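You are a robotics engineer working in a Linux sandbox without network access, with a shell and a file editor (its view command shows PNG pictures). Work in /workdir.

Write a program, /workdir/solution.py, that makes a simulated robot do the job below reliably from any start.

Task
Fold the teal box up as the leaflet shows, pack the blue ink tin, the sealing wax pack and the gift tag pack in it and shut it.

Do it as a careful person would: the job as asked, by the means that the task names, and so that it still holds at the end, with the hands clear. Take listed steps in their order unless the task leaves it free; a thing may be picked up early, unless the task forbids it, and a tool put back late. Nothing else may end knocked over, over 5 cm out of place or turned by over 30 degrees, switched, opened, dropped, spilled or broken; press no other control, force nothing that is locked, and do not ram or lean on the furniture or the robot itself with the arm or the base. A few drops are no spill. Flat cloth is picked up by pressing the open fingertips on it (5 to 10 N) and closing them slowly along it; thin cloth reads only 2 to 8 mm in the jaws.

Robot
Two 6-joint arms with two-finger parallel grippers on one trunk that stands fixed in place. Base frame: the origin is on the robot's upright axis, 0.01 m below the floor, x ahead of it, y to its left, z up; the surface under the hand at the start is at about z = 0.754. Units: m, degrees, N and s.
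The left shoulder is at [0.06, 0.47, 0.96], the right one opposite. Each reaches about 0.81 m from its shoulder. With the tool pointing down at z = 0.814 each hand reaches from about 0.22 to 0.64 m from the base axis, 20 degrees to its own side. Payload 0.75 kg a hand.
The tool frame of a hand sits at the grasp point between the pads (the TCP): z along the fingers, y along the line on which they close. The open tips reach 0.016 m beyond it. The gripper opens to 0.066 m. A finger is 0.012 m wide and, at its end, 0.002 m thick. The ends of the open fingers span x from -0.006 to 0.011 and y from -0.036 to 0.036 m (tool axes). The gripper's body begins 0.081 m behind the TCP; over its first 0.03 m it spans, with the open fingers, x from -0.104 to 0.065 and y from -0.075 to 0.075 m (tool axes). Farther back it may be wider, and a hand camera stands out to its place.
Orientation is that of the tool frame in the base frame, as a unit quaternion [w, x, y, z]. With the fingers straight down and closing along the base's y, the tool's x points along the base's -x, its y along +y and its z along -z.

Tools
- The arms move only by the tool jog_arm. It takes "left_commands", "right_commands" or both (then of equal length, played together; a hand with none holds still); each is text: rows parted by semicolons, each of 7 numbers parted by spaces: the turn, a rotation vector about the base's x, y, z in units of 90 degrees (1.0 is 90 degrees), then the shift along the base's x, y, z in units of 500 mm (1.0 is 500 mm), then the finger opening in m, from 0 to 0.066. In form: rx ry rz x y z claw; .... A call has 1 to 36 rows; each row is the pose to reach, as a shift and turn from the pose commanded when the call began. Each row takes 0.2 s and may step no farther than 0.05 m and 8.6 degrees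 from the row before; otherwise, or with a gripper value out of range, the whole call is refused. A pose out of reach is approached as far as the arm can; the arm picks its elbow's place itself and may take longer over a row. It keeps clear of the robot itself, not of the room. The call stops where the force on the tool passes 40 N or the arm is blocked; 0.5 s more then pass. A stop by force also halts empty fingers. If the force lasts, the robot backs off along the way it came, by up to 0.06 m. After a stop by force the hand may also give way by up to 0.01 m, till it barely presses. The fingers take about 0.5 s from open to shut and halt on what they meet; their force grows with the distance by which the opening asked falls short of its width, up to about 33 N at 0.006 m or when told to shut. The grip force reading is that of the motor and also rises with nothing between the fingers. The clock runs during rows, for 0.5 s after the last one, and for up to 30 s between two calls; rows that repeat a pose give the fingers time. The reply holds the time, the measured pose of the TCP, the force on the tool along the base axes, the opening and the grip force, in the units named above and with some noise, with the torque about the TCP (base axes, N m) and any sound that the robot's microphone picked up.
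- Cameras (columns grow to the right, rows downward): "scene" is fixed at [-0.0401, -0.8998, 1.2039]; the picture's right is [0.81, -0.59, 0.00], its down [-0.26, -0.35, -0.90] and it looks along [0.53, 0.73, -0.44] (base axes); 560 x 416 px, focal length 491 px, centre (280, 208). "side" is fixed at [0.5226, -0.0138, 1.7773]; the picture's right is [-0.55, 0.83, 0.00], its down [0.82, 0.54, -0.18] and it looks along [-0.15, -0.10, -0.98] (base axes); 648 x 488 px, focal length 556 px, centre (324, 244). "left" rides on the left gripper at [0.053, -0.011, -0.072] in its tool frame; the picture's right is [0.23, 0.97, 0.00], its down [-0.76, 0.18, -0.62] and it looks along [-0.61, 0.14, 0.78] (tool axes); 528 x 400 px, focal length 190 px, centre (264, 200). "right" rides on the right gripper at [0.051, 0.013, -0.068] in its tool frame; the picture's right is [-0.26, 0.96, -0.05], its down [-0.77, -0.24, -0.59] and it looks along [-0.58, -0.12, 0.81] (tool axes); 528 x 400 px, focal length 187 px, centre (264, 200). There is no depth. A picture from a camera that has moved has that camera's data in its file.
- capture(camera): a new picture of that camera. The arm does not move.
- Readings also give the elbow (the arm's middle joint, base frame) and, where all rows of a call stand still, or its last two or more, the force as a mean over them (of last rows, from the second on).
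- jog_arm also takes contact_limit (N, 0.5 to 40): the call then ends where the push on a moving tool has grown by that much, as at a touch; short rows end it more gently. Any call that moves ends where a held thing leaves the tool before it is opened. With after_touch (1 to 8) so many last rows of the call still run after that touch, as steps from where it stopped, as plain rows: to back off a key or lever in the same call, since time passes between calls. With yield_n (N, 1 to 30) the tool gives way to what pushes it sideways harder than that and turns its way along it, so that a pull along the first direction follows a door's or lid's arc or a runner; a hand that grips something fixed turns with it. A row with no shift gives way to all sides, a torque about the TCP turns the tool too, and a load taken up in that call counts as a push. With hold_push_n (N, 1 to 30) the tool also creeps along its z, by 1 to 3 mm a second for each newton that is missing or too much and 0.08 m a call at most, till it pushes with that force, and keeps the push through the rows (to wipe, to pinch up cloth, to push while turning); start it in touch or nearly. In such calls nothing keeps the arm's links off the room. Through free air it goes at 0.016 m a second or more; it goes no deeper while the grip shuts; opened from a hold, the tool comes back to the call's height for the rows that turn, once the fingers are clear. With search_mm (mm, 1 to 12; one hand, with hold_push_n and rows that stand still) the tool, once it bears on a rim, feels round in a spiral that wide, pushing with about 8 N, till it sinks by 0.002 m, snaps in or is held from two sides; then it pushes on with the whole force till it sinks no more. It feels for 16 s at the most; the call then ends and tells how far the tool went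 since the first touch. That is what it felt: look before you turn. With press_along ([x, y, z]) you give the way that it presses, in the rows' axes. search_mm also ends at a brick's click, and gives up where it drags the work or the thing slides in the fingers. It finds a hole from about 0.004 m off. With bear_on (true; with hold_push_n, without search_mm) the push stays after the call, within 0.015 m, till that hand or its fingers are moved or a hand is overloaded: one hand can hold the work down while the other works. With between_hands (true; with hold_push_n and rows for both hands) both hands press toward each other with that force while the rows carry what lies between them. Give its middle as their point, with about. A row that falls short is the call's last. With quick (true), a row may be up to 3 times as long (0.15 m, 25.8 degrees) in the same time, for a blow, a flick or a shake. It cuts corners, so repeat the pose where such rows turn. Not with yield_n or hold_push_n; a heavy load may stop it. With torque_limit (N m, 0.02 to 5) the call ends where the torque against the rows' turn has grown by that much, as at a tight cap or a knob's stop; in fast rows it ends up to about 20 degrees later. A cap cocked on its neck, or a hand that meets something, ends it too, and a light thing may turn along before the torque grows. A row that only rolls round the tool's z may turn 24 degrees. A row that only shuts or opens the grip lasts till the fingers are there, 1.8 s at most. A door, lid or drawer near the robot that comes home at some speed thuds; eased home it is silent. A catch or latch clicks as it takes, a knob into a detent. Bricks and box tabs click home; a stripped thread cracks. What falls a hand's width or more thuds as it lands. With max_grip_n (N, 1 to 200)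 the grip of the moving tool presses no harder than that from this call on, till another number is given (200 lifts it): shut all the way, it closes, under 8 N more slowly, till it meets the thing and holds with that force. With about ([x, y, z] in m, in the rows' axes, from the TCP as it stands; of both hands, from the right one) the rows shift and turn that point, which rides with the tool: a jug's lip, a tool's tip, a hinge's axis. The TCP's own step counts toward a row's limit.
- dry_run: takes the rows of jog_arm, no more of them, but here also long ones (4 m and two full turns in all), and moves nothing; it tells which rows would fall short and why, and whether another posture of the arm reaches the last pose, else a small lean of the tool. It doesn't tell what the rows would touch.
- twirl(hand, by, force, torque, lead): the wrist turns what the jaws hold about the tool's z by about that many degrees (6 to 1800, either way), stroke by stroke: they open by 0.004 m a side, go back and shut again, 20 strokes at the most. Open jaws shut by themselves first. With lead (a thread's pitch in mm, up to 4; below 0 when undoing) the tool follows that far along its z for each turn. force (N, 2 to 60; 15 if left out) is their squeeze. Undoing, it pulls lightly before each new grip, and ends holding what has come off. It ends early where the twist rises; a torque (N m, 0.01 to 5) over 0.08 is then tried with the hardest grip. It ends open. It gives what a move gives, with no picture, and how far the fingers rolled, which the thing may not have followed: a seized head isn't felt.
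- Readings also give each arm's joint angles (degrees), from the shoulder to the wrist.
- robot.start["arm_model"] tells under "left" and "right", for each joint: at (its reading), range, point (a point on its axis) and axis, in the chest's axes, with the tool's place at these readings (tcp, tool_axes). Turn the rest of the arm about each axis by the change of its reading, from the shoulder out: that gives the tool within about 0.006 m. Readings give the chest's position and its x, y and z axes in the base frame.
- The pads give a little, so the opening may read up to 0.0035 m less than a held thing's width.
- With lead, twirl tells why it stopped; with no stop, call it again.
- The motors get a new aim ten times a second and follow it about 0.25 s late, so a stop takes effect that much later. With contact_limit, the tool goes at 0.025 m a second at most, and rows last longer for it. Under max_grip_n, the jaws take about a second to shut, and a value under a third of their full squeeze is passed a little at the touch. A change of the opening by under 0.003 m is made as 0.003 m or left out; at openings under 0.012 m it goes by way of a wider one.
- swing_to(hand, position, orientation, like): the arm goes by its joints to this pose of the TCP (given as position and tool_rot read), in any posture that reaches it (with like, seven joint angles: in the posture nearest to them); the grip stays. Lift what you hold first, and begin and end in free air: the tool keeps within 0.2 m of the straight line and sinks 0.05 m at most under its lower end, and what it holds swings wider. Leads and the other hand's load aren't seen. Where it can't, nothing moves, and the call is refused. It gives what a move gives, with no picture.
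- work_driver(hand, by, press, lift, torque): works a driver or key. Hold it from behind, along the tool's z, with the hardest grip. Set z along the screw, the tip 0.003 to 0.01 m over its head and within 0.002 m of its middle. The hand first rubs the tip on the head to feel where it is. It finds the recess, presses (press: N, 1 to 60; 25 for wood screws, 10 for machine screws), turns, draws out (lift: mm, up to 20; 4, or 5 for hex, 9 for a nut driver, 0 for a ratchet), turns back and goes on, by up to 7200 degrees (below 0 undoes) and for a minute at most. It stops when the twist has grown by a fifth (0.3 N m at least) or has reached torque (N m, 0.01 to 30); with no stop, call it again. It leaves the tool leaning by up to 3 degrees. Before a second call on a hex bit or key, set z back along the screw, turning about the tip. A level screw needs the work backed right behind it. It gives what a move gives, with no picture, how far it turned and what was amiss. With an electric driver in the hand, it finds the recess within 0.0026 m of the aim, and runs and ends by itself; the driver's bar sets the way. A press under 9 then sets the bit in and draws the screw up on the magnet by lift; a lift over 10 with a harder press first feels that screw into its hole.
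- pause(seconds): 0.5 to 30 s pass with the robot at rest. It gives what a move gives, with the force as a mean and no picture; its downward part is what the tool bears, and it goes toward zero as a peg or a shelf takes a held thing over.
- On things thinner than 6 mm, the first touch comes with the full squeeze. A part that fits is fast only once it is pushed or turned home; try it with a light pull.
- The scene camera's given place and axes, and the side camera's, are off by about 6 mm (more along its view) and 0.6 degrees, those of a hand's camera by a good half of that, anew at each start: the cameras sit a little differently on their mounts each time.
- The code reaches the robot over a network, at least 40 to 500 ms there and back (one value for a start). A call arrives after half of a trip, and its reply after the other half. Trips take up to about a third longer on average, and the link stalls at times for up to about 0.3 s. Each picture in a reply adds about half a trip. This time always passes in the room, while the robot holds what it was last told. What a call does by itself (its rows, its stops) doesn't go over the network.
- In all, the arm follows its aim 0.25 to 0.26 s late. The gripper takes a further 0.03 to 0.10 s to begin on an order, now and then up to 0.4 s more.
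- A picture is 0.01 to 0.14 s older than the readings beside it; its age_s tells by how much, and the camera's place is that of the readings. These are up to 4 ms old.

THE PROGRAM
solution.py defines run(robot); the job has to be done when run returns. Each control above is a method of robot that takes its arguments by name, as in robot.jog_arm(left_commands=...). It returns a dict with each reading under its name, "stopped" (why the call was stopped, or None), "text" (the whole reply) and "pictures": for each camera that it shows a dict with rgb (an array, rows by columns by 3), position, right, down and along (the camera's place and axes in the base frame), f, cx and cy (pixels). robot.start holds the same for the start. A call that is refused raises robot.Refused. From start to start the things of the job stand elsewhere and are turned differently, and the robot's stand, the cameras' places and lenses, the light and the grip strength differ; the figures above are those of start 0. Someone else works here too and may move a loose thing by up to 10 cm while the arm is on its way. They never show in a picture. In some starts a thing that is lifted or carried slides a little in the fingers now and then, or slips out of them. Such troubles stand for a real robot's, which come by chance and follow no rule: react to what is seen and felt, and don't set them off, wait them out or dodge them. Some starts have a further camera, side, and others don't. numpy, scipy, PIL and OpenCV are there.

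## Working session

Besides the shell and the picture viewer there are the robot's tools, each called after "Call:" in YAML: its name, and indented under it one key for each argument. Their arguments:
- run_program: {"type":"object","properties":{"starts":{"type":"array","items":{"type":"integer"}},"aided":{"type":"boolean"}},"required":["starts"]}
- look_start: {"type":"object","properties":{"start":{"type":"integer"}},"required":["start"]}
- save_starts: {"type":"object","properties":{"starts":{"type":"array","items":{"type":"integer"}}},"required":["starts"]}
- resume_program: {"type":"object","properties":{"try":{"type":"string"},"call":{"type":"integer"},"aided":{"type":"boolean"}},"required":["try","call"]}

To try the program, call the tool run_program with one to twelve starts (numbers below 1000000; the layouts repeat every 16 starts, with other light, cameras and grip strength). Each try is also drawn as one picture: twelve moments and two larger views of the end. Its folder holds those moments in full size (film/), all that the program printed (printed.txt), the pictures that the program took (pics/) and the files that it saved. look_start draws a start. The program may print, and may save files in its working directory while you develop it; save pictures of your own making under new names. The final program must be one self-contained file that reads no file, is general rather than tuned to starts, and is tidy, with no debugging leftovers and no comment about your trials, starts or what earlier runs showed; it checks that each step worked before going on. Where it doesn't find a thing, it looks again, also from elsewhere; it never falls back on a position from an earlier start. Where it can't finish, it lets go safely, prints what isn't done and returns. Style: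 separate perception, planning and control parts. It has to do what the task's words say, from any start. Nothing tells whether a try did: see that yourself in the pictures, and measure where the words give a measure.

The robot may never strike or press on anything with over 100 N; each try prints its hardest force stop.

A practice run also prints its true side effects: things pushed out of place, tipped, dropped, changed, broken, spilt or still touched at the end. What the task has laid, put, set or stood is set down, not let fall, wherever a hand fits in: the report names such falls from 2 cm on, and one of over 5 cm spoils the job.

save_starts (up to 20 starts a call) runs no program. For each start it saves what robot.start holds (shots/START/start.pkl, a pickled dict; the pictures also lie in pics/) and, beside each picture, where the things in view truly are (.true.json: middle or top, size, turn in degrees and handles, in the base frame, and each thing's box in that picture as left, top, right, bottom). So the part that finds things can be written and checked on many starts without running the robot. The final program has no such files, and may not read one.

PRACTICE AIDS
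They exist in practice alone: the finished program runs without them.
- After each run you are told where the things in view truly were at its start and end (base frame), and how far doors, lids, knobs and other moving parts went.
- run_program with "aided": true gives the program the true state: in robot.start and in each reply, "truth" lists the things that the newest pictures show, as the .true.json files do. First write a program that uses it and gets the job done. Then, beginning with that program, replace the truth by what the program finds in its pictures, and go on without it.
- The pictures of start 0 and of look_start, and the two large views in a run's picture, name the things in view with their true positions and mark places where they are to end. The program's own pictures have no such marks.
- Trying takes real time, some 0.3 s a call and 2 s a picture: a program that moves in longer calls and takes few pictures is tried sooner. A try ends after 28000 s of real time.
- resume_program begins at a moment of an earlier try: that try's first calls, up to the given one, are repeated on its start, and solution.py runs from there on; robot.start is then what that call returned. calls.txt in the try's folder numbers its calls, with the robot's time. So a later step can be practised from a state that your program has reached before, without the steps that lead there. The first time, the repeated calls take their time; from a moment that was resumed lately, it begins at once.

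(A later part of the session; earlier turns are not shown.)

```bash
cd /workdir && cat src/h_job.py
```

```text
# ======================================================================================
# The job
# ======================================================================================

class Bench:
    """Ties perception, planning and control together: knows where things are, and gets about."""

    def __init__(self, robot):
        self.robot, self.hands = robot, Hands(robot)
        self.eyes = {arm: Eye(arm, robot.start["pictures"][arm.name]) for arm in self.hands.arms}
        self.box, self.room, self.packs = None, None, {}
        self.way_back = []       # the script that returns a held pack to where it lay
        self.doubted = False     # whether the last script was called off for another look

    def tops(self):
        """The height of whatever a travelling hand has to pass over."""
        tops = np.where(Grid.points(0)[..., 0] < TRUNK[0], TRUNK[1], 0)
        return np.max([tops, self.room.tops(), Grid.tops(self.box)], 0) if self.room else tops

    def travel(self, arm, mark=None):
        mark = mark or Mark(pose(DOWN, (0.3, 0.4 * arm.side, 1.0)))
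        if gap(arm.goal.tip, mark.tip) > (1e-4, 0):
            self.hands.follow(arm, route(arm, mark, self.tops()), FAST)
            if gap(arm.tip, mark.tip)[0] > 0.005:
                self.hands.set_command(arm, arm.command)

    def play(self, *moves):
        for move in moves:
            if isinstance(move, Travel):
                self.travel(move.arm, *move.marks)
            else:
                self.hands.run(move)

    def perform(self, plan):
        """Play a script if a last look shows the box in its place; tell whether it ran through."""
        try:
            self.play(Travel(self.hands.other(plan.arm)), plan.script[0])
            self.doubted = not self.doubted and not self.glimpse(self.picture(plan.arm))
            if not self.doubted:
                self.play(*plan.script[1:])
                return True
        except Stopped:
            self.let_go()
        return False

    def let_go(self):
        """Put back what is held, open both hands, draw them out of the work and park them."""
        with suppress(Stopped):
            if any(arm.load for arm in self.hands.arms):
                self.play(*self.way_back)
        arms = sorted(self.hands.arms, key=lambda arm: -arm.tip[2, 3])
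        for arm in arms:
            with suppress(Stopped):
                here, arm.load = Mark(arm.tip), None
                if arm.tip[2, 3] < 0.99:
                    back = Mark(here.tip @ shift(-0.03 * EZ)).raised(0.04)
                    self.hands.follow(arm, [here, Mark(within_reach(arm, back.tip))], WORK)
        for arm in arms:
            with suppress(Stopped):
                self.travel(arm)

    def picture(self, arm):
        return self.eyes[arm].view(self.robot.capture(camera=arm.name)["pictures"][arm.name])

    def pictures(self, arm, marks):
        views = []
        for mark in marks:
            with suppress(Stopped):
                self.travel(self.hands.other(arm))
                self.travel(arm, mark)
            views.append(self.picture(arm))
        return views

    def overview(self):
        """Pictures of the whole working area from high above."""
        return [view for arm in self.hands.arms for view in self.pictures(arm, [
            Mark(within_reach(arm, pose(turn(EZ, 60 * arm.side) @ DOWN, (x, y * arm.side, 1.03))))
            for x, y in ((0.33, 0.08), (0.42, 0.2), (0.4, 0.36))])]

    def survey(self):
        """Find the blank, calibrate both arms on it, and map the table."""
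        for arm in self.hands.arms:
            self.hands.settle(arm)
        for arm in sorted(self.hands.arms, key=lambda arm: -abs(arm.tip[1, 3])):
            self.travel(arm)
        flat = Box(shift(0.745 * EZ))
        rough = spot_box([View(picture) for picture in self.robot.start["pictures"].values()], flat)
        for _ in range(3):
            if rough:
                tour = [(arm, list(survey_poses(arm, rough.frame))) for arm in self.hands.arms]
                tour.append((tour[0][0], tour[0][1][:1]))     # shows that the blank has lain still
                views = [view for leg in tour for view in self.pictures(*leg)]
                self.box, met = calibrate(list(self.eyes.values()), views, rough)
                if np.median(met) > 0.45 and min(met[0], met[-1]) > 0.3:
                    break
            rough = spot_box(self.overview(), flat)
        else:
            raise Unfinished("the flat box was not found")
        self.room = Room(views, self.box)
        for name in PACKS:
            self.note(name, spot_pack(views, name, self.room))

    def note(self, name, pack):
        self.packs[name] = pack
        self.room.note([each for each in self.packs.values() if each])

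    def find(self, name):
        """Look closely where the pack was last seen; if it isn't there, look around."""
        for _ in range(5):
            last, rough = self.packs[name], None
            if last:
                views = self.pictures(*viewpoints(self.hands.arms, self.room, last.frame, 0.2, 0.04))
                rough = spot_pack(views, name, self.room)
            if rough and gap(rough.frame, last.frame)[0] < 0.03:
                pack, met = measure_pack(views, rough)
                if met > 0.5:
                    self.note(name, pack)
                    return pack
            self.note(name, rough or spot_pack(self.overview(), name, self.room))
        raise Unfinished(f"the {name} was not found")

    def look(self, arms, frame, guesses=({},), height=0.2):
        """See where the box is now, from over a place on it; guesses as for track."""
        local = inverse(self.box.frame) @ frame
        for attempt, needed in enumerate((0.56, 0.5, 0.42)):
            if attempt == 2:
                self.box = track(self.overview(), self.box, guesses, anywhere=True)[0]
            views = self.pictures(*viewpoints(arms, self.room, self.box.frame @ local,
                                              height + 0.04 * attempt, 0.08))
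            seen, met = track(views, self.box, guesses)
            if met > needed:
                self.box = seen
                return
        raise Unfinished("the box can't be made out")

    def glimpse(self, view):
        """The box as one close picture shows it, or None if it isn't about where it was."""
        seen, met = track([view], self.box, [{}])
        below = view.on_level(view.centre[None], self.room.z)
        moved = np.linalg.norm(apply(seen.frame @ inverse(self.box.frame), below) - below)
        return seen if met > 0.25 and moved < 0.012 else None

    def look_at(self, arm, name, low, high):
        self.look([arm], self.box.crease(name), sweep(name, low, high))

    def arrange(self, plans):
        """The best plan for a step; plans(box, hands) lists them. Slides the box where needed."""
        for _ in range(3):
            plan, move, room = choose(list(plans(self.box, self.hands)), self.room,
                                      displacements(self.box, self.room))
            if np.allclose(move, np.eye(4)):
                break
            slide = choose(list(slides(self.box, self.hands, move)), self.room)[0]
            if self.perform(slide):
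                self.box = self.box.moved(move @ self.box.frame)
            self.look([plan.arm], self.box.frame)
        else:
            plan, _, room = choose(list(plans(self.box, self.hands)), self.room)
        if room < -0.015:
            raise Unfinished("the hands have no room for it")
        return plan


class Job(Bench):
    """The steps. Each is repeated until the cameras show that it has worked."""

    def steps(self):
        ears = [f"{side} {end} ear" for end in ("back", "front") for side in SIDES]
        return [("find the box", self.survey),
                ("fold the sides up", self.fold_sides),
                *[(f"fold the {ear} in", partial(self.fold_ear, ear)) for ear in ears],
                ("start the front wall", self.start_front),
                ("lock the front wall", self.lock_front),
                ("fold the lid's wings", self.fold_wings),
                ("fold the lid's flap", partial(self.fold, "lid flap", 42, 98)),
                ("fold the back wall up", self.raise_back),
                *[(f"pack the {name}", partial(self.pack, name)) for name in PACKS],
                ("shut the lid", self.shut)]

    def until(self, name, goal, tries):
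        """Counts the attempts at a crease until it rests at that angle."""
        for attempt in range(tries):
            if self.box.angles[name] >= goal:
                return
            yield attempt
        if self.box.angles[name] < goal - 6:
            raise Unfinished(f"the {name} doesn't stay folded")

    def fold(self, name, goal, last):
        farther = 0
        for _ in self.until(name, goal, 16):
            before = self.box.angles[name]
            farther = min(farther + 3 * (before > 78), 9)
            plan = self.arrange(partial(folds, name=name, last=last + farther))
            self.perform(plan)
            self.box = self.box.folded({name: min(before + 28, goal + 5)})
            self.look_at(plan.arm, name, before - 6, min(before + 48, goal + 18))

    def fold_sides(self):
        def ease(name):
            return choose(list(folds(self.box, self.hands, name, 150)), self.room)[2]
        for name in sorted((side + " side" for side in SIDES), key=ease, reverse=True):
            self.fold(name, 84, 150)

    def fold_wings(self):
        for side in SIDES:
            self.fold(side + " wing", 88, 161)

    def fold_ear(self, name):
        def look(arms):
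            corner = self.box.frame @ shift(PANELS[name].crease[:3, 3] * (0.6, 0.8, 0))
            self.look(arms, corner @ pose(turn(EZ, 90)), sweep(name, -30, 108))

        look(self.hands.arms)
        for _ in self.until(name, 76, 6):
            plan = self.arrange(partial(ear_twists, name=name))
            self.perform(plan)
            look([plan.arm])

    def start_front(self):
        for _ in self.until("front wall", 18, 6):
            self.perform(self.arrange(rocks))
            self.look_at(self.hands.left, "front wall", -3, 42)

    def lock_front(self):
        locked = {name: 90 for name in self.box.angles
                  if name.endswith(("side", "ear")) or name in FRONT}
        sprung = [dict(zip(FRONT, (wall, *roll))) for wall in range(24, 70, 5)
                  for roll in ((50, 60), (33, 70), (45, 30), (40, 0), (20, 0), (0, 0))]
        stood, self.hands.clicked = 0, False
        for _ in range(7):
            self.perform(self.arrange(front_rolls))
            self.look(self.hands.arms, self.box.crease("front wall") @ pose(turn(EZ, 60)),
                      sprung + [locked])
            if self.box.angles["front wall"] >= 80:
                self.box, stood = self.box.folded(locked), stood + 1
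                if self.hands.clicked or stood == 3:
                    return
        raise Unfinished("the front wall's tabs don't click home")

    def look_at_lid(self, *states):
        """Each state holds angles of the back wall, lid and flap. The hand avoids the first."""
        guesses = [dict(zip(BACK, angles)) for angles in states]
        self.box = self.box.folded(guesses[0])
        self.look([self.hands.right], self.box.frame @ shift(-0.06 * EY), guesses, 0.35)

    def raise_back(self):
        for _ in self.until("back wall", 30, 6):
            self.perform(self.arrange(back_raisings))
            self.look_at_lid(*product(range(48, -1, -4), [0], (25, 45)))

    def pack(self, name):
        for _ in range(6):
            pack = self.find(name)
            if in_place(self.box, pack):
                self.note(name, None)
                return
            plan = self.arrange(partial(packings, room=self.room, pack=pack))
            try:
                self.pick(plan, pack)
                self.place(plan)
            except Stopped as trouble:
                if isinstance(trouble, Slipped):
                    self.note(name, pack.moved(level_pose(*plan.arm.tip[:2, 3], self.room.z, 0)))
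                self.let_go()
                self.look([self.hands.right], self.box.frame)
        raise Unfinished(f"the {name} doesn't lie in its place")

    def pick(self, plan, pack):
        arm = plan.arm
        self.play(Travel(self.hands.other(arm)), Travel(arm, plan.grasp(pack)[0]))
        seen, met = measure_pack([self.picture(arm)], pack, size_known=True)
        if met < 0.25 or gap(seen.frame, pack.frame)[0] > 0.01:
            raise Stopped("the pack has been moved")
        over, around = plan.grasp(seen)
        self.play(Move(arm, over.toward(around, 0.5).opened(around.width), around))
        arm.load = pack.moved(inverse(around.tip) @ seen.frame)
        self.way_back = setting_down(arm, over, around)
        self.play(Move(arm, around.opened(0), around.opened(0), speed=FAST, hold=0.5))
        if abs(arm.opening - pack.size[1]) > 0.008:
            arm.load = None
            raise Stopped("the fingers have missed the pack")
        self.play(Move(arm, over.toward(around, 0.4).opened(0)))

    def place(self, plan):
        """Over the box, see where it is and how the pack sits in the fingers; then set it down."""
        arm = plan.arm
        self.play(plan.script[0])
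        view, held = self.picture(arm), arm.load.moved(arm.tip @ arm.load.frame)
        seen, met = measure_pack([view], held, size_known=True)
        view.hide(seen)
        view.seek(view.teal, view.eye.table, view.eye.card)
        box = self.glimpse(view)
        self.doubted = not self.doubted and not box
        if self.doubted:
            raise Stopped("the box has been moved")
        self.box = box or self.box
        self.play(*plan.placing(self.box, (inverse(held.frame) @ seen.frame)[0, 3] * (met > 0.4)))
        self.note(held.name, held.moved(self.box.frame @ PACKS[held.name].slot))

    def shut(self):
        for attempt in range(8):
            tucked = self.box.angles["back wall"] > 75
            last = min(104 + 2 * attempt, 110)
            self.perform(self.arrange(lid_presses if tucked else partial(tucks, last=last)))
            self.look_at_lid((47, 33, 48), (42, 0, 45), *product([88], range(76, 94, 3), [92]),
                             *product((44, 52), range(24, 65, 8), (20, 45, 65)))
            if tucked and self.box.angles["back wall"] + self.box.angles["lid"] > 174:
                return
        raise Unfinished("the lid doesn't stay shut")


def run(robot):
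    job = Job(robot)
    steps = job.steps()
    try:
        while steps:
            steps[0][1]()
            del steps[0]
    except (Unfinished, Stopped, robot.Refused) as trouble:
        print(f"Stopped: {trouble}. Not done: {'; '.join(name for name, _ in steps)}.")
    job.let_go()
```

```bash
cd /workdir && cat src/c_control.py src/e_plan.py
```

```text
# ======================================================================================
# Control
# ======================================================================================

FAST, BRISK, WORK, SLOW = (0.04, 8), (0.012, 7), (0.008, 4), (0.004, 2.5)     # m, degrees a row
GENTLE = 9                                                                    # N, to grip a pack


class Unfinished(Exception):
    """A step of the job could not be done."""


class Stopped(Exception):
    """A move was cut short; the hand now rests where it had got to."""


class Slipped(Stopped):
    """The hand has lost its load."""


class Mark:
    """A waypoint: pose of the fingertips, opening, and the force that they bear down with."""

    def __init__(self, tip, width=OPEN, press=0.0):
        self.tip, self.width, self.press = tip, width, press

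    def toward(self, other, s):
        return Mark(between(self.tip, other.tip, s), self.width + s * (other.width - self.width),
                    self.press + s * (other.press - self.press))

    def moved(self, t):
        return Mark(t @ self.tip, self.width, self.press)

    def raised(self, height):
        return Mark(shift(height * EZ) @ self.tip, self.width)

    def opened(self, width):
        return Mark(self.tip, width, self.press)

    def pressed(self, press):
        return Mark(self.tip, self.width, press)


class Move:
    """A line of a script: one hand passes these waypoints, then holds still for some seconds."""

    def __init__(self, arm, *marks, speed=WORK, hold=0, grip=200):
        self.arm, self.marks, self.speed, self.hold, self.grip = arm, marks, speed, hold, grip


class Travel(Move):
    """A move by any way through free air; with no waypoint, to the hand's parking place."""


class Release(Move):
    """A move in which the hand lets go of its load."""


class Arm:
    """What is known of one arm: its calibration, its readings and its last command.

    All poses that come in or go out are true poses of the fingertips' middle.
    """

    SAG = vec(0, 0, 0.85, 0, 0, 0)                           # degrees per metre of lever
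    STIFFNESS = np.radians([175, 245, 250, 60, 100, 20])     # N m per degree

    def __init__(self, name, start):
        self.name = name
        self.kin = Kinematics(start["arm_model"][name])
        self.side = np.sign(self.kin.shoulder[1])
        self.calibration = np.zeros(11)    # joint offsets, shift and tilt of the base
        self.sense = np.zeros(6)           # which way each joint last moved, -1 to 1
        self.load = None                   # the pack in the hand, in the frame of the fingertips
        self.read(start)
        self.command = self.tool
        self.goal, self.goal_q = Mark(self.tip), self.q

    def read(self, reply):
        w, x, y, z = reply[self.name + "_tool_rot"]
        self.tool = pose(Rotation.from_quat([x, y, z, w]).as_matrix(),
                         reply[self.name + "_position"])
        self.q = self.kin.inverse(self.tool)
        self.opening = reply[self.name + "_width"]
        self.force = np.array(reply[self.name + "_contact_force"])

    def levers(self, q, point=vec(0, 0, -0.1)):
        """The lever about each joint of a weight at that point of the hand."""
        tool, points, axes = self.kin.chain(q)
        arm = apply(tool, point)[..., None, :] - points
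        return axes[..., 1] * arm[..., 0] - axes[..., 0] * arm[..., 1]

    def base(self):
        r = rot(np.append(self.calibration[9:11], 0))
        return pose(r, self.kin.shoulder - r @ self.kin.shoulder + self.calibration[6:9])

    def true_tool(self, q):
        return self.base() @ self.kin.forward(q + self.calibration[:6] + self.SAG * self.levers(q))

    def ideal_tool(self, tip):
        return inverse(self.base()) @ tip @ inverse(TIP)

    def joints_for(self, tip):
        """The motor angles that put the fingertips there."""
        q = self.kin.inverse(self.ideal_tool(tip))
        return q - self.calibration[:6] - self.SAG * self.levers(q)

    @property
    def tip(self):
        return self.true_tool(self.q) @ TIP

    def lag(self, q):
        """Where the soft joints rest against their aim: (mean, half width of the dead band)."""
        g = self.levers(q)
        shoulder, elbow = 4.95 * g[1] - 2.05 * g[2] - g[4], 2.0 * g[2] - 0.5 * g[4]
        return (vec(0, 0.05 + 0.61 * shoulder, elbow, 5 * g[3], 4 * g[4], 0),
                vec(0.28, 0.05 + 0.39 * shoulder, 0.15 + 0.65 * elbow, 0.15, 0.12, 0.35))

    def loaded_joints(self, mark):
        """The motor angles for a waypoint, with the joints wound up to give its force."""
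        q = self.joints_for(mark.tip)
        return q + mark.press * self.levers(q, TIP[:3, 3]) / self.STIFFNESS

    def aim(self, mark):
        """The pose to command so that the fingertips come to rest at the waypoint."""
        q = self.loaded_joints(mark)
        self.sense = np.clip(self.sense + (q - self.goal_q) / 0.08, -1, 1)
        self.goal, self.goal_q = mark, q
        mean, friction = self.lag(q)
        sense = self.sense.copy()
        sense[1] = np.interp(mark.press, (12, 22), (sense[1], 1))    # it keeps up a hard press
        return self.kin.forward(q - mean + sense * friction)


class Hands:
    """Moves the arms along paths of fingertip poses."""

    MAX_ROWS = 36

    def __init__(self, robot):
        self.robot = robot
        self.arms = self.left, self.right = Arm("left", robot.start), Arm("right", robot.start)
        self.clicked = False

    def other(self, arm):
        return self.right if arm is self.left else self.left

    def take(self, reply):
        for arm in self.arms:
            arm.read(reply)
        self.clicked |= bool(re.search("heard:.*click", reply["text"]))
        return reply

    def run(self, move):
        if isinstance(move, Release):
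            self.follow(move.arm, move.marks, SLOW)
            move.arm.load = None
            return
        self.follow(move.arm, move.marks, move.speed, move.grip)
        if move.hold:
            self.take(self.robot.pause(seconds=move.hold))

    def settle(self, arm):
        """Take the present pose as the aim, so that the hand no longer bears on anything."""
        arm.goal_q, arm.sense = arm.q, np.zeros(6)
        self.set_command(arm, arm.aim(Mark(arm.tip, arm.goal.width).raised(0.003)))

    def set_command(self, arm, command):
        """Go by the joints; afterwards the commanded pose is known exactly."""
        x, y, z, w = Rotation.from_matrix(command[:3, :3]).as_quat().tolist()
        readings = arm.kin.inverse(command) * np.where((1, 0, 0, 1, 0, 1), -arm.side, 1)
        arm.command = command
        with suppress(self.robot.Refused):
            for _ in range(3):
                if not self.take(self.robot.swing_to(
                        hand=arm.name, position=command[:3, 3].tolist(), orientation=[w, x, y, z],
                        like=np.insert(readings, 2, 0).tolist()))["stopped"]:
                    return

    def follow(self, arm, marks, speed, grip=200):
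        rows, grip = self.rows(arm, marks, speed), GENTLE if arm.load else grip
        while rows:
            rows = self.subdivided(arm.command, rows)
            batch = rows[:self.MAX_ROWS]
            text = "; ".join(self.written(arm.command, row) for row in batch)
            reply = self.take(self.robot.jog_arm(max_grip_n=grip, **{arm.name + "_commands": text}))
            stop = re.search(r"stopped in row (\d+)", reply["text"])
            done = int(stop.group(1)) if stop else len(batch)
            last, rows = rows[done - 1], rows[done:]
            arm.command = last.tip
            trouble = reply["stopped"] or ("out of reach" in reply["text"]) * "out of reach"
            if "left the tool" in trouble and not arm.load:      # card that slid off a finger
                for each in (arm, self.other(arm)):
                    self.set_command(each, each.command)
            elif trouble:
                arm.goal = arm.goal.opened(last.width)
                for each in (arm, self.other(arm)):
                    self.settle(each)
                if "left the tool" in trouble:
                    arm.load = None
                    raise Slipped(trouble)
                raise Stopped(trouble)

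    @staticmethod
    def rows(arm, marks, speed):
        """The tool poses and openings to command."""
        rows = []
        for mark in marks:
            last = arm.goal
            distance, angle = gap(last.tip, mark.tip)
            distance = max(distance, abs(last.width - mark.width) / 1.5,
                           abs(last.press - mark.press) * MM)
            count = int(max(distance / speed[0], angle / speed[1])) + 1
            steps = [last.toward(mark, (k + 1) / count) for k in range(count)]
            rows += [Mark(arm.aim(step), step.width) for step in steps]
        return rows

    @staticmethod
    def subdivided(command, rows):
        """The same rows, with more between those that step too far."""
        more = []
        for last, row in zip([Mark(command, rows[0].width)] + rows, rows):
            distance, angle = gap(last.tip, row.tip)
            count = int(max(distance / 0.049, angle / 8.5)) + 1
            more += [last.toward(row, (k + 1) / count) for k in range(count)]
        return more

    @staticmethod
    def written(command, row):
        turned = rotvec(row.tip[:3, :3] @ command[:3, :3].T) / (np.pi / 2)
        shifted = (row.tip[:3, 3] - command[:3, 3]) / 0.5
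        return " ".join("%.6f" % v for v in (*turned, *shifted, np.clip(row.width, 0, OPEN)))


# ======================================================================================
# Planning: where the hands can go, and where the box has to be for that
# ======================================================================================

DOWN = np.diag([-1.0, 1, -1])      # fingers down, closing along y
REACH = 0.598                      # from the shoulder to the wrist
TRUNK = vec(0.182, 0.836)          # a hand stays ahead of this x or above this z
STRAIGHT_WRIST = 9                 # degrees; with less bend the wrist can't follow a path
AMPLE = 0.025                      # more leeway than this is no better


def wrist_offset(arm, tip):
    return apply(arm.ideal_tool(tip), -arm.kin.HAND * EZ) - arm.kin.shoulder


def leeway(arm, mark, room, low_things=True):
    """How far (m) a waypoint is from the arm's limits, the robot's trunk and the room's things."""
    q, points = arm.loaded_joints(mark), HAND_CORNERS.at(mark)
    told = HAND_CORNERS.at(Mark(arm.kin.forward(q) @ TIP, mark.width))
    clear = [(told[..., ::2] - TRUNK).max(-1),
             (points[..., ::2] - TRUNK).max(-1) + 0.015,
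             np.linalg.norm((points - arm.kin.shoulder)[..., :2], axis=-1) - 0.12,
             room.clearance(points, low_things),
             np.where(points[..., 2] < room.z + 0.01, room.to_edge[Grid.cells(points)], 1)]
    return np.min([np.min(clear, (0, -1)),
                   REACH - np.linalg.norm(wrist_offset(arm, mark.tip), axis=-1),
                   0.004 * (np.minimum(q - arm.kin.low, arm.kin.high - q).min(-1) - 2),
                   0.002 * (q[..., 4] - STRAIGHT_WRIST)], 0)


def worth(leeway):
    return np.interp(leeway, (-1, 0, 0.01, AMPLE), (-5, 0, 0.01, 0.016))


class Plan:
    """One way to do a step: its script, and what speaks against it (as metres of leeway).

    The limit is that part of its leeway that doesn't depend on where the box lies.
    """

    def __init__(self, script, cost=0.0, limit=AMPLE):
        first = script[0]
        roll = first.arm.joints_for(first.marks[0].tip)[5] - first.arm.q[5]
        self.script, self.arm, self.cost = script, first.arm, cost + 1e-5 * abs(roll)
        self.limit = min(limit, self.between_hands() - 0.012)

    def between_hands(self):
        least, near = 1.0, {}
        for move in self.script:
            near.pop(move.arm, None)
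            for other, mark in product(near.values(), move.marks):
                least = min(least, cdist(HAND_EDGES.at(other), HAND_EDGES.at(mark)).min())
            if move.marks:
                near[move.arm] = move.marks[-1]
        return least

    def tightest(self, room, displacement):
        """The least leeway with the box displaced so, and the arm and waypoint that have it."""
        found = []
        for arm in {move.arm for move in self.script}:
            marks = [mark for move in self.script if move.arm is arm for mark in move.marks]
            values = leeway(arm, stacked(marks).moved(displacement), room)
            found.append((values.min(), arm, marks[values.argmin()]))
        return min(found, key=lambda entry: entry[0])


def stacked(marks):
    return Mark(np.array([mark.tip for mark in marks]), np.array([mark.width for mark in marks]),
                np.array([[mark.press] for mark in marks]))


STAY = np.eye(4)[None], vec(AMPLE), vec(0)


def displacements(box, room):
    """Where the box could be slid to: the transforms, its leeway there, and their cost."""
    x, y, yaw = np.mgrid[0.25:0.5:0.005, -0.38:0.08:0.02, -20:31:5].reshape(3, -1)
    moves = np.vstack([STAY[0], level_pose(x, y, room.z, yaw) @ inverse(box.frame)])
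    outline = box.points[SHEET.lower_cut[::3]]
    points = apply(moves, outline)
    corners = apply(moves @ box.frame, np.c_[PANELS["floor"].outline, np.zeros(4)] * MM)
    clear = room.clearance(points).min(1)
    halfway = room.clearance((points + outline) / 2).min(1) - min(0, clear[0])
    on_table = room.to_edge[Grid.cells(corners)].min(1) - 0.015
    limit = np.min([on_table, 2 * clear - 0.006, np.where(halfway < 0, halfway, 1),
                    points[..., 0].min(1) - 0.15,
                    room.to_edge[Grid.cells(points)].min(1) + 0.06], 0)
    cost = 0.008 + 0.03 * np.linalg.norm(points - outline, axis=-1).mean(1)
    limit[0], cost[0] = min(on_table[0], max(2 * clear[0] + 0.02, -0.005)), 0
    possible = (limit > 0) | (cost == 0)
    return moves[possible], limit[possible], cost[possible]


def choose(plans, room, options=STAY):
    """The best pair of a plan and a displacement of the box, and its leeway.

    Each pair has an upper bound on its leeway. The most promising one is checked in full; if it
    falls short, its tightest waypoint lowers that plan's bounds for all displacements.
    """
    moves, limit, cost = options
    bound = np.tile(np.minimum(limit, AMPLE), (len(plans), 1))
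    cost = np.add.outer([plan.cost - worth(plan.limit) for plan in plans], cost)
    while True:
        p, m = np.unravel_index((worth(bound) - cost).argmax(), bound.shape)
        least, arm, mark = plans[p].tightest(room, moves[m])
        if least > bound[p, m] - 1e-6:
            return plans[p], moves[m], min(bound[p, m], plans[p].limit)
        bound[p] = np.minimum(bound[p], leeway(arm, mark.moved(moves), room))
        bound[p, m] = least


def within_reach(arm, tip):
    """The pose, drawn toward the shoulder if it is too far."""
    wrist = wrist_offset(arm, tip)
    excess = np.hypot(*wrist[:2]) - np.sqrt(max((REACH - 0.002) ** 2 - wrist[2] ** 2, 0))
    return shift(-max(excess, 0) * unit(wrist * (1, 1, 0))) @ tip


def route(arm, goal, tops):
    """Waypoints to a goal: straight by the joints, but lifted over what stands in the way."""
    load = arm.load.points if arm.load else np.zeros((0, 3))
    first, last = arm.joints_for(arm.goal.tip), arm.joints_for(goal.tip)
    count = int(np.max(np.abs(last - first) / (15, 15, 20, 30, 30, 30))) + 1
    tips = arm.true_tool(np.linspace(first, last, 6 * count + 1)) @ TIP
    points = np.concatenate([HAND_EDGES.at(Mark(tips)), apply(tips, load)], 1)
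    lacks = (cv2.dilate(tops, disc(4))[Grid.cells(points)] + 0.01 - points[..., 2]).max(1)
    lifts = np.array([lacks[max(6 * k - 5, 0):6 * k + 6].max() for k in range(count + 1)])
    lifts = np.minimum(np.maximum.accumulate(lifts), np.maximum.accumulate(lifts[::-1])[::-1])
    marks = [Mark(within_reach(arm, shift(max(lift, 0) * EZ) @ tip), goal.width)
             for lift, tip in zip(lifts, tips[::6])]
    return [marks[0].opened(arm.goal.width)] * int(lifts[0] > 0) + marks[1:] + [goal]


def leaning(arm, target, lean):
    """The turn that leans a hand at this place toward its shoulder."""
    return turn(unit(np.cross(EZ, arm.kin.shoulder - target)), lean)


def gaze(axes, target, height):
    """The pose with these axes whose camera, that much higher, has the target in clear view."""
    ray = axes @ vec(-0.25, 0, 1)
    return pose(axes, target + ray * height / ray[2]) @ shift(vec(-0.052, 0, 0.07)) @ TIP


def survey_poses(arm, frame):
    """Views of the blank and its surroundings in very different postures of the arm."""
    # target (mm in the box frame), roll, lean, lean to the side, height of the camera
    table = {"right": [(0, 0, 50, 0, 0, 300), (110, -80, 50, 15, -15, 300),
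                       (70, -400, 10, 10, 0, 320), (0, -200, -50, 0, 0, 200),
                       (60, -240, -140, 0, 0, 180), (80, 40, -80, 0, 15, 180),
                       (-50, 60, 0, -15, 0, 180), (0, -20, 140, 35, 0, 200),
                       (-50, -230, 120, 0, 10, 180), (70, -110, 80, 25, -25, 190)],
             "left": [(0, 100, 70, 15, 0, 300), (120, 230, 50, 15, -15, 300),
                      (40, 380, 30, 5, 0, 340), (0, 150, -25, 0, 0, 240),
                      (0, 110, -25, 35, 0, 180), (-50, 130, -110, 10, 0, 190),
                      (40, 90, -110, 35, 10, 190), (0, 140, 150, 15, 0, 200),
                      (-40, 150, 65, 0, 15, 180), (50, 80, 65, 35, -15, 180)]}
    for x, y, roll, lean, sideways, height in table[arm.name]:
        target = apply(frame, vec(x, y, 0) * MM)
        axes = (turn(EZ, bearing(target - arm.kin.shoulder)) @ turn(EY, -lean)
                @ turn(EX, arm.side * sideways) @ turn(EZ, arm.side * roll) @ DOWN)
        tip = within_reach(arm, gaze(axes, target, height * MM))
        tip[0, 3] = max(tip[0, 3], 0.25)
        yield Mark(tip)


def viewpoints(arms, room, frame, height, spread):
    """An arm, and two poses that show it a frame's origin from either side along its x."""
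    target, best = frame[:3, 3], []
    for arm, lean, roll in product(arms, range(0, 41, 8), (90, -90, 55, -55, 125, -125)):
        axes = leaning(arm, target, lean) @ turn(EZ, bearing(frame[:3, 0]) + roll) @ DOWN
        tips = [gaze(axes, target + s * spread * frame[:3, 0], height) for s in (1, -1)]
        tips.sort(key=lambda tip: gap(tip, arm.goal.tip)[0])
        worth = (min(0.01, leeway(arm, Mark(np.array(tips)), room).min()) - 1e-4 * lean
                 - 1e-5 * abs(arm.joints_for(tips[0])[5] - arm.q[5]) - 0.001 * (abs(roll) != 90))
        best.append((worth, arm, [Mark(within_reach(arm, tip)) for tip in tips]))
    return max(best, key=lambda entry: entry[0])[1:]
```

```bash
cd /workdir && cat src/f_strokes.py src/g_packing.py
```

```text
# ======================================================================================
# Planning: the strokes that fold the box (millimetres)
# ======================================================================================

SIDES = {"far": 1, "near": -1}


def stance(box, place, yaw, lean=0.0, width=0.0, press=0.0, sideways=0.0):
    """Fingertips at a place in the box frame. The hand leans to the front, and to the far side."""
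    axes = turn(EX, -lean) @ turn(EY, sideways) @ turn(EZ, yaw) @ DOWN
    return Mark(box.frame @ pose(axes, vec(*place) * MM), width * MM, press)


def on_panel(box, name, x, y, z=CARD / 2):
    """Where a point of the flat blank now is, in the box frame."""
    return apply(inverse(box.frame) @ box.place[name], vec(x, y, z) * MM) / MM


class Hold:
    """A hand's way in to holding the card, and the same way out."""

    def __init__(self, arm, *marks):
        self.mark = marks[-1]
        self.approach, self.take = Travel(arm, marks[0]), Move(arm, *marks[1:], speed=BRISK)
        self.release = Move(arm, *marks[-2::-1], speed=BRISK)
        self.begin, self.end = [self.approach, self.take], [self.release, Travel(arm)]


def pin(box, arm, x, y, yaw, lean, width=50, press=20):
    """Both fingertips bear down on flat card."""
    down = stance(box, (x, y, CARD + 5 * abs(np.sin(np.radians(lean)))), yaw, lean, width)
    return Hold(arm, down.raised(0.07), down.raised(0.004), down, down.pressed(press))


def wall_grip(box, arm, side, y, yaw, lean=0):
    """The fingers hold a side wall by its faces."""
    around = stance(box, on_panel(box, side + " side", 126 * SIDES[side], y), yaw, lean, 30)
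    return Hold(arm, around.raised(0.045), around, around.opened(0))


def slides(box, hands, displacement):
    """Ways to move the box over the table: by a raised side wall, else under the fingertips."""
    moved, tops = box.moved(displacement @ box.frame), cv2.dilate(Grid.tops(box), disc(2))

    def carried(cost, hold, arm, *how):
        here, there = hold(box, arm, *how), hold(moved, arm, *how)
        way = [here.mark.toward(there.mark, k / 6) for k in range(1, 7)]
        body = apply(here.mark.tip @ inverse(TIP), HAND_BODY.points)
        over_box = (body[:, 2] - tops[Grid.cells(body)]).min()
        return Plan([*here.begin, Move(arm, *way), there.release], cost, over_box)

    for arm, yaw, lean in product(hands.arms, (90, -90), (0, 30)):
        for side in SIDES:
            if box.angles[side + " side"] > 70:
                yield carried(1e-4 * lean, wall_grip, arm, side, 0, yaw, lean * arm.side)
        if box.angles["front wall"] < 45:
            for x in (0, 35):
                yield carried(0.022 + 1e-4 * (lean + x), pin, arm, x, -30, yaw, lean * arm.side, 66, 8)


class Fold:
    """One hand's strokes at a crease whose parent panel lies on the table.

    The inner fingertip pins the parent, `inset` from the crease. The hand tilts inward about it,
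    and the outer finger carries the panel round. The card springs back by about half, so each
    stroke starts with the inner fingertip farther in and goes farther round.
    """

    PRESS = 20.0
    MAX_TILT = 48.0

    def __init__(self, box, name, arm, along, flipped):
        self.frame = box.crease(name) @ shift(along * MM * EY)
        self.depth, self.angle, self.arm = PANELS[name].depth, box.angles[name], arm
        self.roll = turn(EZ, 180 * flipped)

    def mark(self, inset, tilt, width, press=PRESS, lift=0.0, squeeze=0.0):
        axes = turn(EY, -tilt) @ turn(EZ, 90) @ DOWN
        height = CARD / 2 + lift + 2 * np.sin(np.radians(max(tilt, 0)))
        middle = vec(-inset, 0, height) - axes[:, 1] * width / 2
        return Mark(self.frame @ pose(axes @ self.roll, middle * MM), (width - squeeze) * MM, press)

    def outer_face(self, inset, angle, radius):
        """A point of the panel's outer face, as seen from the inner fingertip."""
        return polar(radius, angle) + polar(CARD / 2, angle - 90) + vec(inset, -CARD / 2)

    def span(self, inset):
        return self.outer_face(inset, self.angle, self.depth)[0]

    def carry_edge(self, inset, last, tilt=0.0):
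        """(tilt, width) pairs that keep the panel's edge on one spot of the outer finger."""
        spot = self.outer_face(inset, self.angle, self.depth) @ polar(1, tilt + 90)
        for angle in np.linspace(self.angle, last, int((last - self.angle) / 7) + 2):
            edge = self.outer_face(inset, angle, self.depth)
            tilt = bearing(edge) - np.degrees(np.arcsin(min(1, spot / np.linalg.norm(edge))))
            tilt = min(tilt, self.MAX_TILT)
            yield tilt, edge @ polar(1, tilt) - 0.09 * edge @ polar(1, tilt + 90)

    def carry_face(self, inset, last):
        """(tilt, width) pairs that keep the outer fingertip on one spot of the panel's face."""
        for angle in np.linspace(85, last, 8):
            spot = self.outer_face(inset, angle, min(0.63 * self.depth, 0.78 * inset)) - vec(0, 1)
            yield bearing(spot), np.linalg.norm(spot)

    def stroke(self, last):
        if self.angle < 20:
            return self.pinch()
        return self.by_edge(min(last, 120, self.angle + 75)) if self.angle < 55 else self.by_face(last)

    def pinch(self):
        """The flat panel is lifted by friction: its cut edge is squeezed while the hand tilts."""
        inset = min(14, 63 - self.depth)
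        span = self.span(inset)
        tilt = -np.degrees(2.9 / span)
        arc = list(self.carry_edge(inset, self.angle + 52, tilt))
        up = [self.mark(inset, t, w - min(t / 8, 4), 25 - t / 5, squeeze=9) for t, w in arc[2:]]
        back = [up[-1], self.mark(inset, arc[-1][0], arc[-1][1] + 6),
                self.mark(inset, arc[-1][0] - 20, 66)]
        return [*self.enter(inset, tilt, min(66, span + 5)),
                Move(self.arm, self.mark(inset, tilt, span, squeeze=8),
                     self.mark(inset, tilt + 4, span, 26, squeeze=8), speed=(0.004, 0.55), grip=6),
                Move(self.arm, self.mark(inset, tilt + 6, span, 26, squeeze=12), speed=SLOW, grip=14),
                Move(self.arm, *up, speed=(0.01, 4), grip=14), self.leave(inset, back)]

    def by_edge(self, last):
        inset = min(24, 63 - self.span(0))
        path = [self.mark(inset, *pair) for pair in self.carry_edge(inset, last)]
        return [*self.enter(inset, 0, min(66, self.span(inset) + 6)),
                Move(self.arm, *path, speed=BRISK), self.leave(inset, path[:3:-1])]

    def by_face(self, last):
        inset = min(self.depth - 4, 68 - self.span(0))
        path = [self.mark(inset, *pair)
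                for pair in ((15, min(66, inset + 24)), *self.carry_face(inset, last))]
        return [*self.enter(inset, 0, 66), Move(self.arm, *path, speed=BRISK, hold=10),
                self.leave(inset, path[::-1])]

    def enter(self, inset, tilt, width):
        top = self.depth * np.sin(np.radians(min(self.angle, 90))) + 12
        first = min(inset, width - self.span(0) - 4)
        return [Travel(self.arm, self.mark(first, tilt, width, 0, top)),
                Move(self.arm, self.mark(first, tilt, width, 0, max(top - 20, 4)),
                     self.mark((first + inset) / 2, tilt, width, 0, 2),
                     self.mark(inset, tilt, width, 0), self.mark(inset, tilt, width))]

    def leave(self, inset, back):
        """The hand eases off before it opens, or the inner finger would dig into the card."""
        upright = self.mark(inset, 0, 66, 0)
        return Move(self.arm, *[mark.pressed(5) for mark in (back[0], *back)], upright,
                    upright.raised(0.008), self.mark(15, 0, 66, 0, self.depth + 12), speed=BRISK)


def folds(box, hands, name, last):
    places = (0, 25, -25, 52, -52) if name.endswith("side") else (0, 22, -22)
    for arm, along, flipped in product(hands.arms, places, (0, 1)):
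        yield Plan(Fold(box, name, arm, along, flipped).stroke(last), 1e-4 * abs(along))


def ear_twists(box, hands, name):
    """One hand pins the blank; the other takes an ear by its faces and turns it far in."""
    side, end, _ = name.split()
    s, (e, last, hold) = SIDES[side], {"front": (1, 142, 15), "back": (-1, 155, 8)}[end]
    wall, first = side + " side", box.angles[name]
    places = {angle: on_panel(box.folded({name: angle, wall: 86}), name, 124 * s, 114 * e)
              for angle in np.linspace(first, last, 19)}
    for arm, yaw in product(hands.arms, (90, -90)):
        around = stance(box, on_panel(box, name, 124 * s, 114 * e), yaw + s * e * first, width=30)
        grip = Hold(arm, around.raised(0.045), around, around.opened(0))
        arc = {angle: stance(box, place, yaw + s * e * angle) for angle, place in places.items()}
        back = [mark for angle, mark in arc.items() if angle > 88][::-1]
        free = back[-1].opened(0.025)
        helper = hands.other(arm)
        for x, pin_yaw, lean in product((0, -50 * s), (90, -90), (30, 42)):
            held = pin(box, helper, x, 172 * helper.side, pin_yaw, lean * helper.side)
            yield Plan([grip.approach, *held.begin, grip.take,
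                        Move(arm, *arc.values(), speed=(0.01, 9), hold=hold),
                        Move(arm, *back, free, free.raised(0.045), speed=(0.012, 9)), *held.end],
                       4e-5 * abs(x) + 1e-4 * lean)


def rocks(box, hands):
    """The front panels are pinned and the rest is tipped up, which breaks the crease between."""
    hinge = box.frame @ shift(PANELS["front wall"].crease[:3, 3])
    for side, yaw, x, pin_yaw, lean in product(SIDES, (90, -90), (0, 30), (90, -90), (28, 42)):
        grip = wall_grip(box, hands.right, side, -25, yaw)
        held = pin(box, hands.left, -x * SIDES[side], 112, pin_yaw, lean, press=18)
        arc = [Mark(pose(turn(hinge[:3, 0], -angle / 2) @ grip.mark.tip[:3, :3],
                         (hinge @ pose(turn(EX, -angle)) @ inverse(hinge) @ grip.mark.tip)[:3, 3]), 0)
               for angle in np.linspace(0, 54, 7)]
        yield Plan([grip.approach, *held.begin, grip.take, Move(hands.right, *arc, hold=6),
                    Move(hands.right, *arc[:2:-1]), *held.end, Move(hands.right, *arc[2::-1]),
                    grip.release], 0.006 * (side == "far") + 1e-4 * (x + lean))


class FrontRoll:
    """The left hand raises the front wall, rolls its upper panels over and holds them together.

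    The right hand pins the floor at first; then it bears on the wall's top to drive the tabs home.
    """

    HINGE = PANELS["front wall"].crease[1:3, 3] / MM
    LEAN = 43

    def __init__(self, box, hands, yaw, sideways):
        self.box, self.hands, self.yaw, self.sideways = box, hands, yaw, sideways
        self.creased = box.angles["wall top"] + box.angles["inner wall"] > 20

    def spot(self, wall, roll, along):
        """(y, z) on the inner wall's outer face, given the front wall's angle and the roll."""
        return (self.HINGE + polar(PANELS["front wall"].depth, wall)
                + polar(PANELS["wall top"].depth, wall + min(roll, 80))
                + polar(along, wall + roll) + polar(CARD / 2, wall + roll - 90))

    def middle(self, place, lean, width):
        return stance(self.box, (-50, *place), self.yaw, lean, width,
                      sideways=self.sideways * (1 - lean / self.LEAN))

    def inner_tip(self, place, lean, width):
        return self.middle(place + polar(width / 2, -lean), lean, width)

    def astride(self, wall, roll, slack=0):
        """The inner fingertip near the inner wall's edge, the outer one outside the front wall."""
        inner, outward = self.spot(wall, roll, 42), polar(1, wall - 90)
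        lean = np.clip(135 - 0.55 * (wall + roll), 4, self.LEAN)
        loose = max(0, 95 - roll)
        if self.creased and roll > 55:      # only the outer finger can raise the wall then
            lean, loose = min(lean, 78 - 0.7 * wall), 0
        across = ((self.HINGE - inner) @ outward + CARD / 2) / (polar(1, -lean) @ outward)
        return self.inner_tip(inner - polar(slack / 2, -lean), lean, min(66, across + slack + loose))

    def rolled(self, roll):
        wall = np.interp(roll, (0, 50, 95, 128, 152), (94, 93, 87, 86, 88))
        return self.astride(wall, roll).pressed(4 * np.sin(np.radians(roll)))

    def lift(self, wall, roll):
        """The way in, till the front wall nearly stands."""
        if self.creased:
            around = self.astride(wall, roll, 18)
            return [Mark(around.tip @ shift(-0.04 * EZ)), around,
                    *[self.astride(angle, roll - 12) for angle in np.linspace(wall, 94, 6)]]
        walls = np.linspace(min(wall, 60), 68, 6)
        under = [self.spot(angle, 0, 47) - polar(21, 68) + (2, 0) for angle in walls]
        return [*[self.inner_tip(under[0] + away, 35, 4) for away in ((35, 55), (15, 3))],
                *[self.inner_tip(place, min(self.LEAN, 35 + (angle - wall) / 2), 4)
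                  for angle, place in zip(walls, under)],
                self.inner_tip(self.spot(72, 0, 39), self.LEAN, 66)]

    def script(self, sideways):
        (left, right), angles = self.hands.arms, self.box.angles
        roll = angles["wall top"] + angles["inner wall"]
        held = pin(self.box, right, 0, -25, -90, -28, 10, 22)
        first, *lift = self.lift(angles["front wall"], roll)
        bend = map(self.rolled, np.linspace(roll, max(roll + 10, 100), 11))
        wide, low = self.middle((66, CARD), 4, 34), self.middle((78.2, 7), 3, 0)
        back, ahead = self.middle((79, 6), -2, 0), self.middle((80.5, 9), 10, 0)
        prise = [Move(left, back.opened(0.01), back), Move(left, ahead, speed=SLOW, hold=2)]
        ready, over, top = (stance(self.box, (66, y, z), -90, sideways=sideways)
                            for y, z in ((0, 90), (76, 80), (76, 58)))
        return [Travel(left, first), *held.begin, Move(left, *lift), Move(left, *bend),
                *[Move(left, self.rolled(angle - 7), self.rolled(angle))
                  for angle in (114, 128, 141, 152) if angle > roll + 10],
                Move(left, wide, wide.pressed(12)), Move(left, wide.pressed(3)), *prise,
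                Move(left, ahead.opened(0.022), back.opened(0.022)), *prise, Move(left, low),
                held.release, Move(right, ready, over, speed=BRISK),
                Move(right, top, top.pressed(25)),
                *[Move(left, low.pressed(8), grip=grip) for grip in (13, 9, 6)],
                Move(left, low.opened(0.025), speed=SLOW, hold=3),
                Move(right, top, over, ready, speed=BRISK),
                Move(left, low.opened(0.06), low.opened(0.06).raised(0.07), speed=BRISK)]


def front_rolls(box, hands):
    for yaw, left, right in product((0, 180), (0, -12, -24), (8, 22, 30)):
        yield Plan(FrontRoll(box, hands, yaw, left).script(right), 2e-4 * (right - left))


def steady(box, arm, side):
    """A hand that leans out of the lid's way holds a side wall down."""
    marks = [stance(box, (94.5 * SIDES[side], y, z), -90, 42, 22)
             for y, z in ((130, 78), (68, 66), (45, 32))]
    return Hold(arm, *marks, marks[-1].opened(0), marks[-1].opened(0).pressed(8))


def back_raisings(box, hands):
    """The right hand takes the lid by its flap and swings it up, and the back wall with it."""
    def mark(wall, lid, yaw, width=0, out=0):
        raised = box.folded({"back wall": wall, "lid": lid})
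        lean = box.angles["lid flap"] - 90 + 0.85 * wall
        return stance(box, on_panel(raised, "lid flap", 0, -310 - out), yaw, lean, width)

    first, lid = box.angles["back wall"], box.angles["lid"]
    for side, yaw in product(SIDES, (0, 180)):
        held = steady(box, hands.left, side)
        grip = Hold(hands.right, mark(first, lid, yaw, 30, 45), mark(first, lid, yaw, 30),
                    mark(first, lid, yaw))
        up = [mark(wall, min(10, (wall - first) / 2), yaw) for wall in np.linspace(first, 90, 10)]
        down = [mark(wall, (wall - 45) / 5, yaw) for wall in (80, 68, 56, 45)]
        yield Plan([grip.approach, *held.begin, grip.take,
                    Move(hands.right, *up, speed=(0.015, 5), hold=12),
                    Move(hands.right, *down, mark(45, 0, yaw, 30), mark(45, 0, yaw, 30, 45),
                         speed=(0.015, 5)), *held.end])


def lid_push(box, along, wall, lid, off=2):
    """Both fingertips on the outside of the lid, or farther along on its flap."""
    raised = box.folded({"back wall": wall, "lid": lid})
    place = on_panel(raised, "lid" if along < 153 else "lid flap", 0, -135.2 - along, -off)
    return stance(box, place, -90, 0.3 * max(wall + lid - 90, 0) - 50, 56)


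def tucks(box, hands, last):
    """The right hand pushes the lid over, and the left one tucks its flap in; each backs the other.

    The lower finger bends the flap to the last angle while the upper one keeps the lid down.
    """
    def tuck(yaw, lid, flap, lean, away=(0, 0)):
        raised = box.folded({"back wall": 90, "lid": lid, "lid flap": flap})
        lower = on_panel(raised, "lid flap", 0, -317, 0)[1:] + away
        return stance(box, (0, *(lower - polar(17.5, -lean))), yaw, lean, 35)

    def backing(arm, *places):
        return [stance(box, (0, y, z), -90, 45 * arm.side, 56) for y, z in places]

    (left, right), (wall, lid, flap) = hands.arms, map(box.angles.get, BACK)
    push, upright = partial(lid_push, box, 166 if lid < 15 else 125), min(50, 2 * lid)
    swing = [push(*angles) for angles in (*np.linspace((wall, lid), (90, upright), 7),
                                          *np.linspace((91, upright), (91, 60), 7))]
    before = Hold(left, *backing(left, (150, 85), (105, 44), (87, 44)))
    for finger in (partial(tuck, yaw) for yaw in (0, 180)):
        bend = [finger(*angles, 45) for angles in np.linspace((64, flap + 10), (69, last), 7)]
        yield Plan([Travel(right, push(wall, lid, 45).raised(0.05)), *before.begin,
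                    Move(right, push(wall, lid, 30), *swing, speed=BRISK), before.release,
                    Travel(left, finger(55, flap, 60, (60, 0))),
                    Move(left, *[finger(lid, flap + 5, 60) for lid in (55, 59, 63)]),
                    Move(right, push(91, 50), *backing(right, (-50, 135), (-115, 75)), speed=BRISK),
                    Move(right, *backing(right, (-110, 42), (-81, 42))),
                    Move(left, *bend[:4]), Move(left, *bend[4:]), Move(left, finger(78.5, last, 45)),
                    Move(left, finger(78.5, last, 45, (6, 1)), finger(78.5, last, 45, (80, 45))),
                    Move(right, *backing(right, (-125, 42), (-210, 110)), speed=BRISK), Travel(left)])


def lid_presses(box, hands):
    """One fingertip presses the lid down until the other one lands on the front wall."""
    for arm, yaw, sideways in product(hands.arms, (0, 180), (0, -20)):
        flush = stance(box, (0, 62, 56), yaw, 0, 31, sideways=sideways)
        yield Plan([Travel(arm, flush.raised(0.06)), Move(arm, flush, flush.pressed(9), hold=12),
                    Move(arm, flush, flush.raised(0.06))], 2e-4 * abs(sideways))


# ======================================================================================
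# Planning: packing
# ======================================================================================

def setting_down(arm, over, free):
    return [Travel(arm, over.opened(0)), Move(arm, free.opened(0)), Release(arm, free),
            Move(arm, over.opened(free.width), speed=BRISK)]


class Packing(Plan):
    """One way to take a pack by its long sides and to set it down in its place in the box.

    The hand leans along the pack. For a far one it also leans across: one fingertip is `rise` higher.
    """

    def __init__(self, box, room, pack, arm, flip, lean, rise, way_round):
        self.arm, self.flip, self.lean, self.width = arm, flip, lean, pack.size[1]
        self.across = np.degrees(np.arcsin(rise / self.width))
        self.across *= -np.sign(apply(inverse(pack.frame), arm.kin.shoulder)[1])
        kind = PACKS[pack.name]
        self.slot = kind.slot @ pose(turn(EX, -kind.heel) @ turn(EZ, way_round),
                                     (polar(self.width, kind.heel)[1] + rise) / 2 * EZ)
        limit = leeway(arm, stacked(self.grasp(pack)), room, low_things=False).min()
        super().__init__(self.placing(box), 1e-4 * abs(lean) + rise + 0.005 * (arm.side < 0), limit)

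    def around(self, frame, lean, slack, across=0.0):
        axes = turn(EX, across) @ turn(EY, lean) @ turn(EZ, self.flip) @ DOWN
        return Mark(frame @ pose(axes, 7 * MM * EZ), min(OPEN, self.width + slack))

    def grasp(self, pack):
        """The open hand over the pack, and round it."""
        around = self.around(pack.frame, self.lean, 0.012, self.across)
        return Mark(within_reach(self.arm, around.raised(0.05).tip)), around

    def placing(self, box, slid=0.0):
        """slid is how far the pack sits off the fingers' middle, along its length."""
        frame = box.frame @ self.slot @ shift(vec(-slid, 0, -MM))
        free = self.around(frame, np.clip(self.lean, -24, 24), 0.007)
        return setting_down(self.arm, free.raised(0.068), free)


def packings(box, hands, room, pack):
    leans, rises = (0, 12, -12, 24, -24, 36, -36), (0, 0.006, 0.011)
    for how in product(hands.arms, (0, 180), leans, rises, (0, 180)):
        yield Packing(box, room, pack, *how)


def in_place(box, pack):
    """Whether the pack lies on the floor, clear of the other places and of the lid's wings."""
    kind = PACKS[pack.name]
    local = apply(inverse(box.frame @ kind.slot), pack.points)
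    return (np.abs(local) < kind.size * (0.5, 0.5, 1) + 0.011).all()
```

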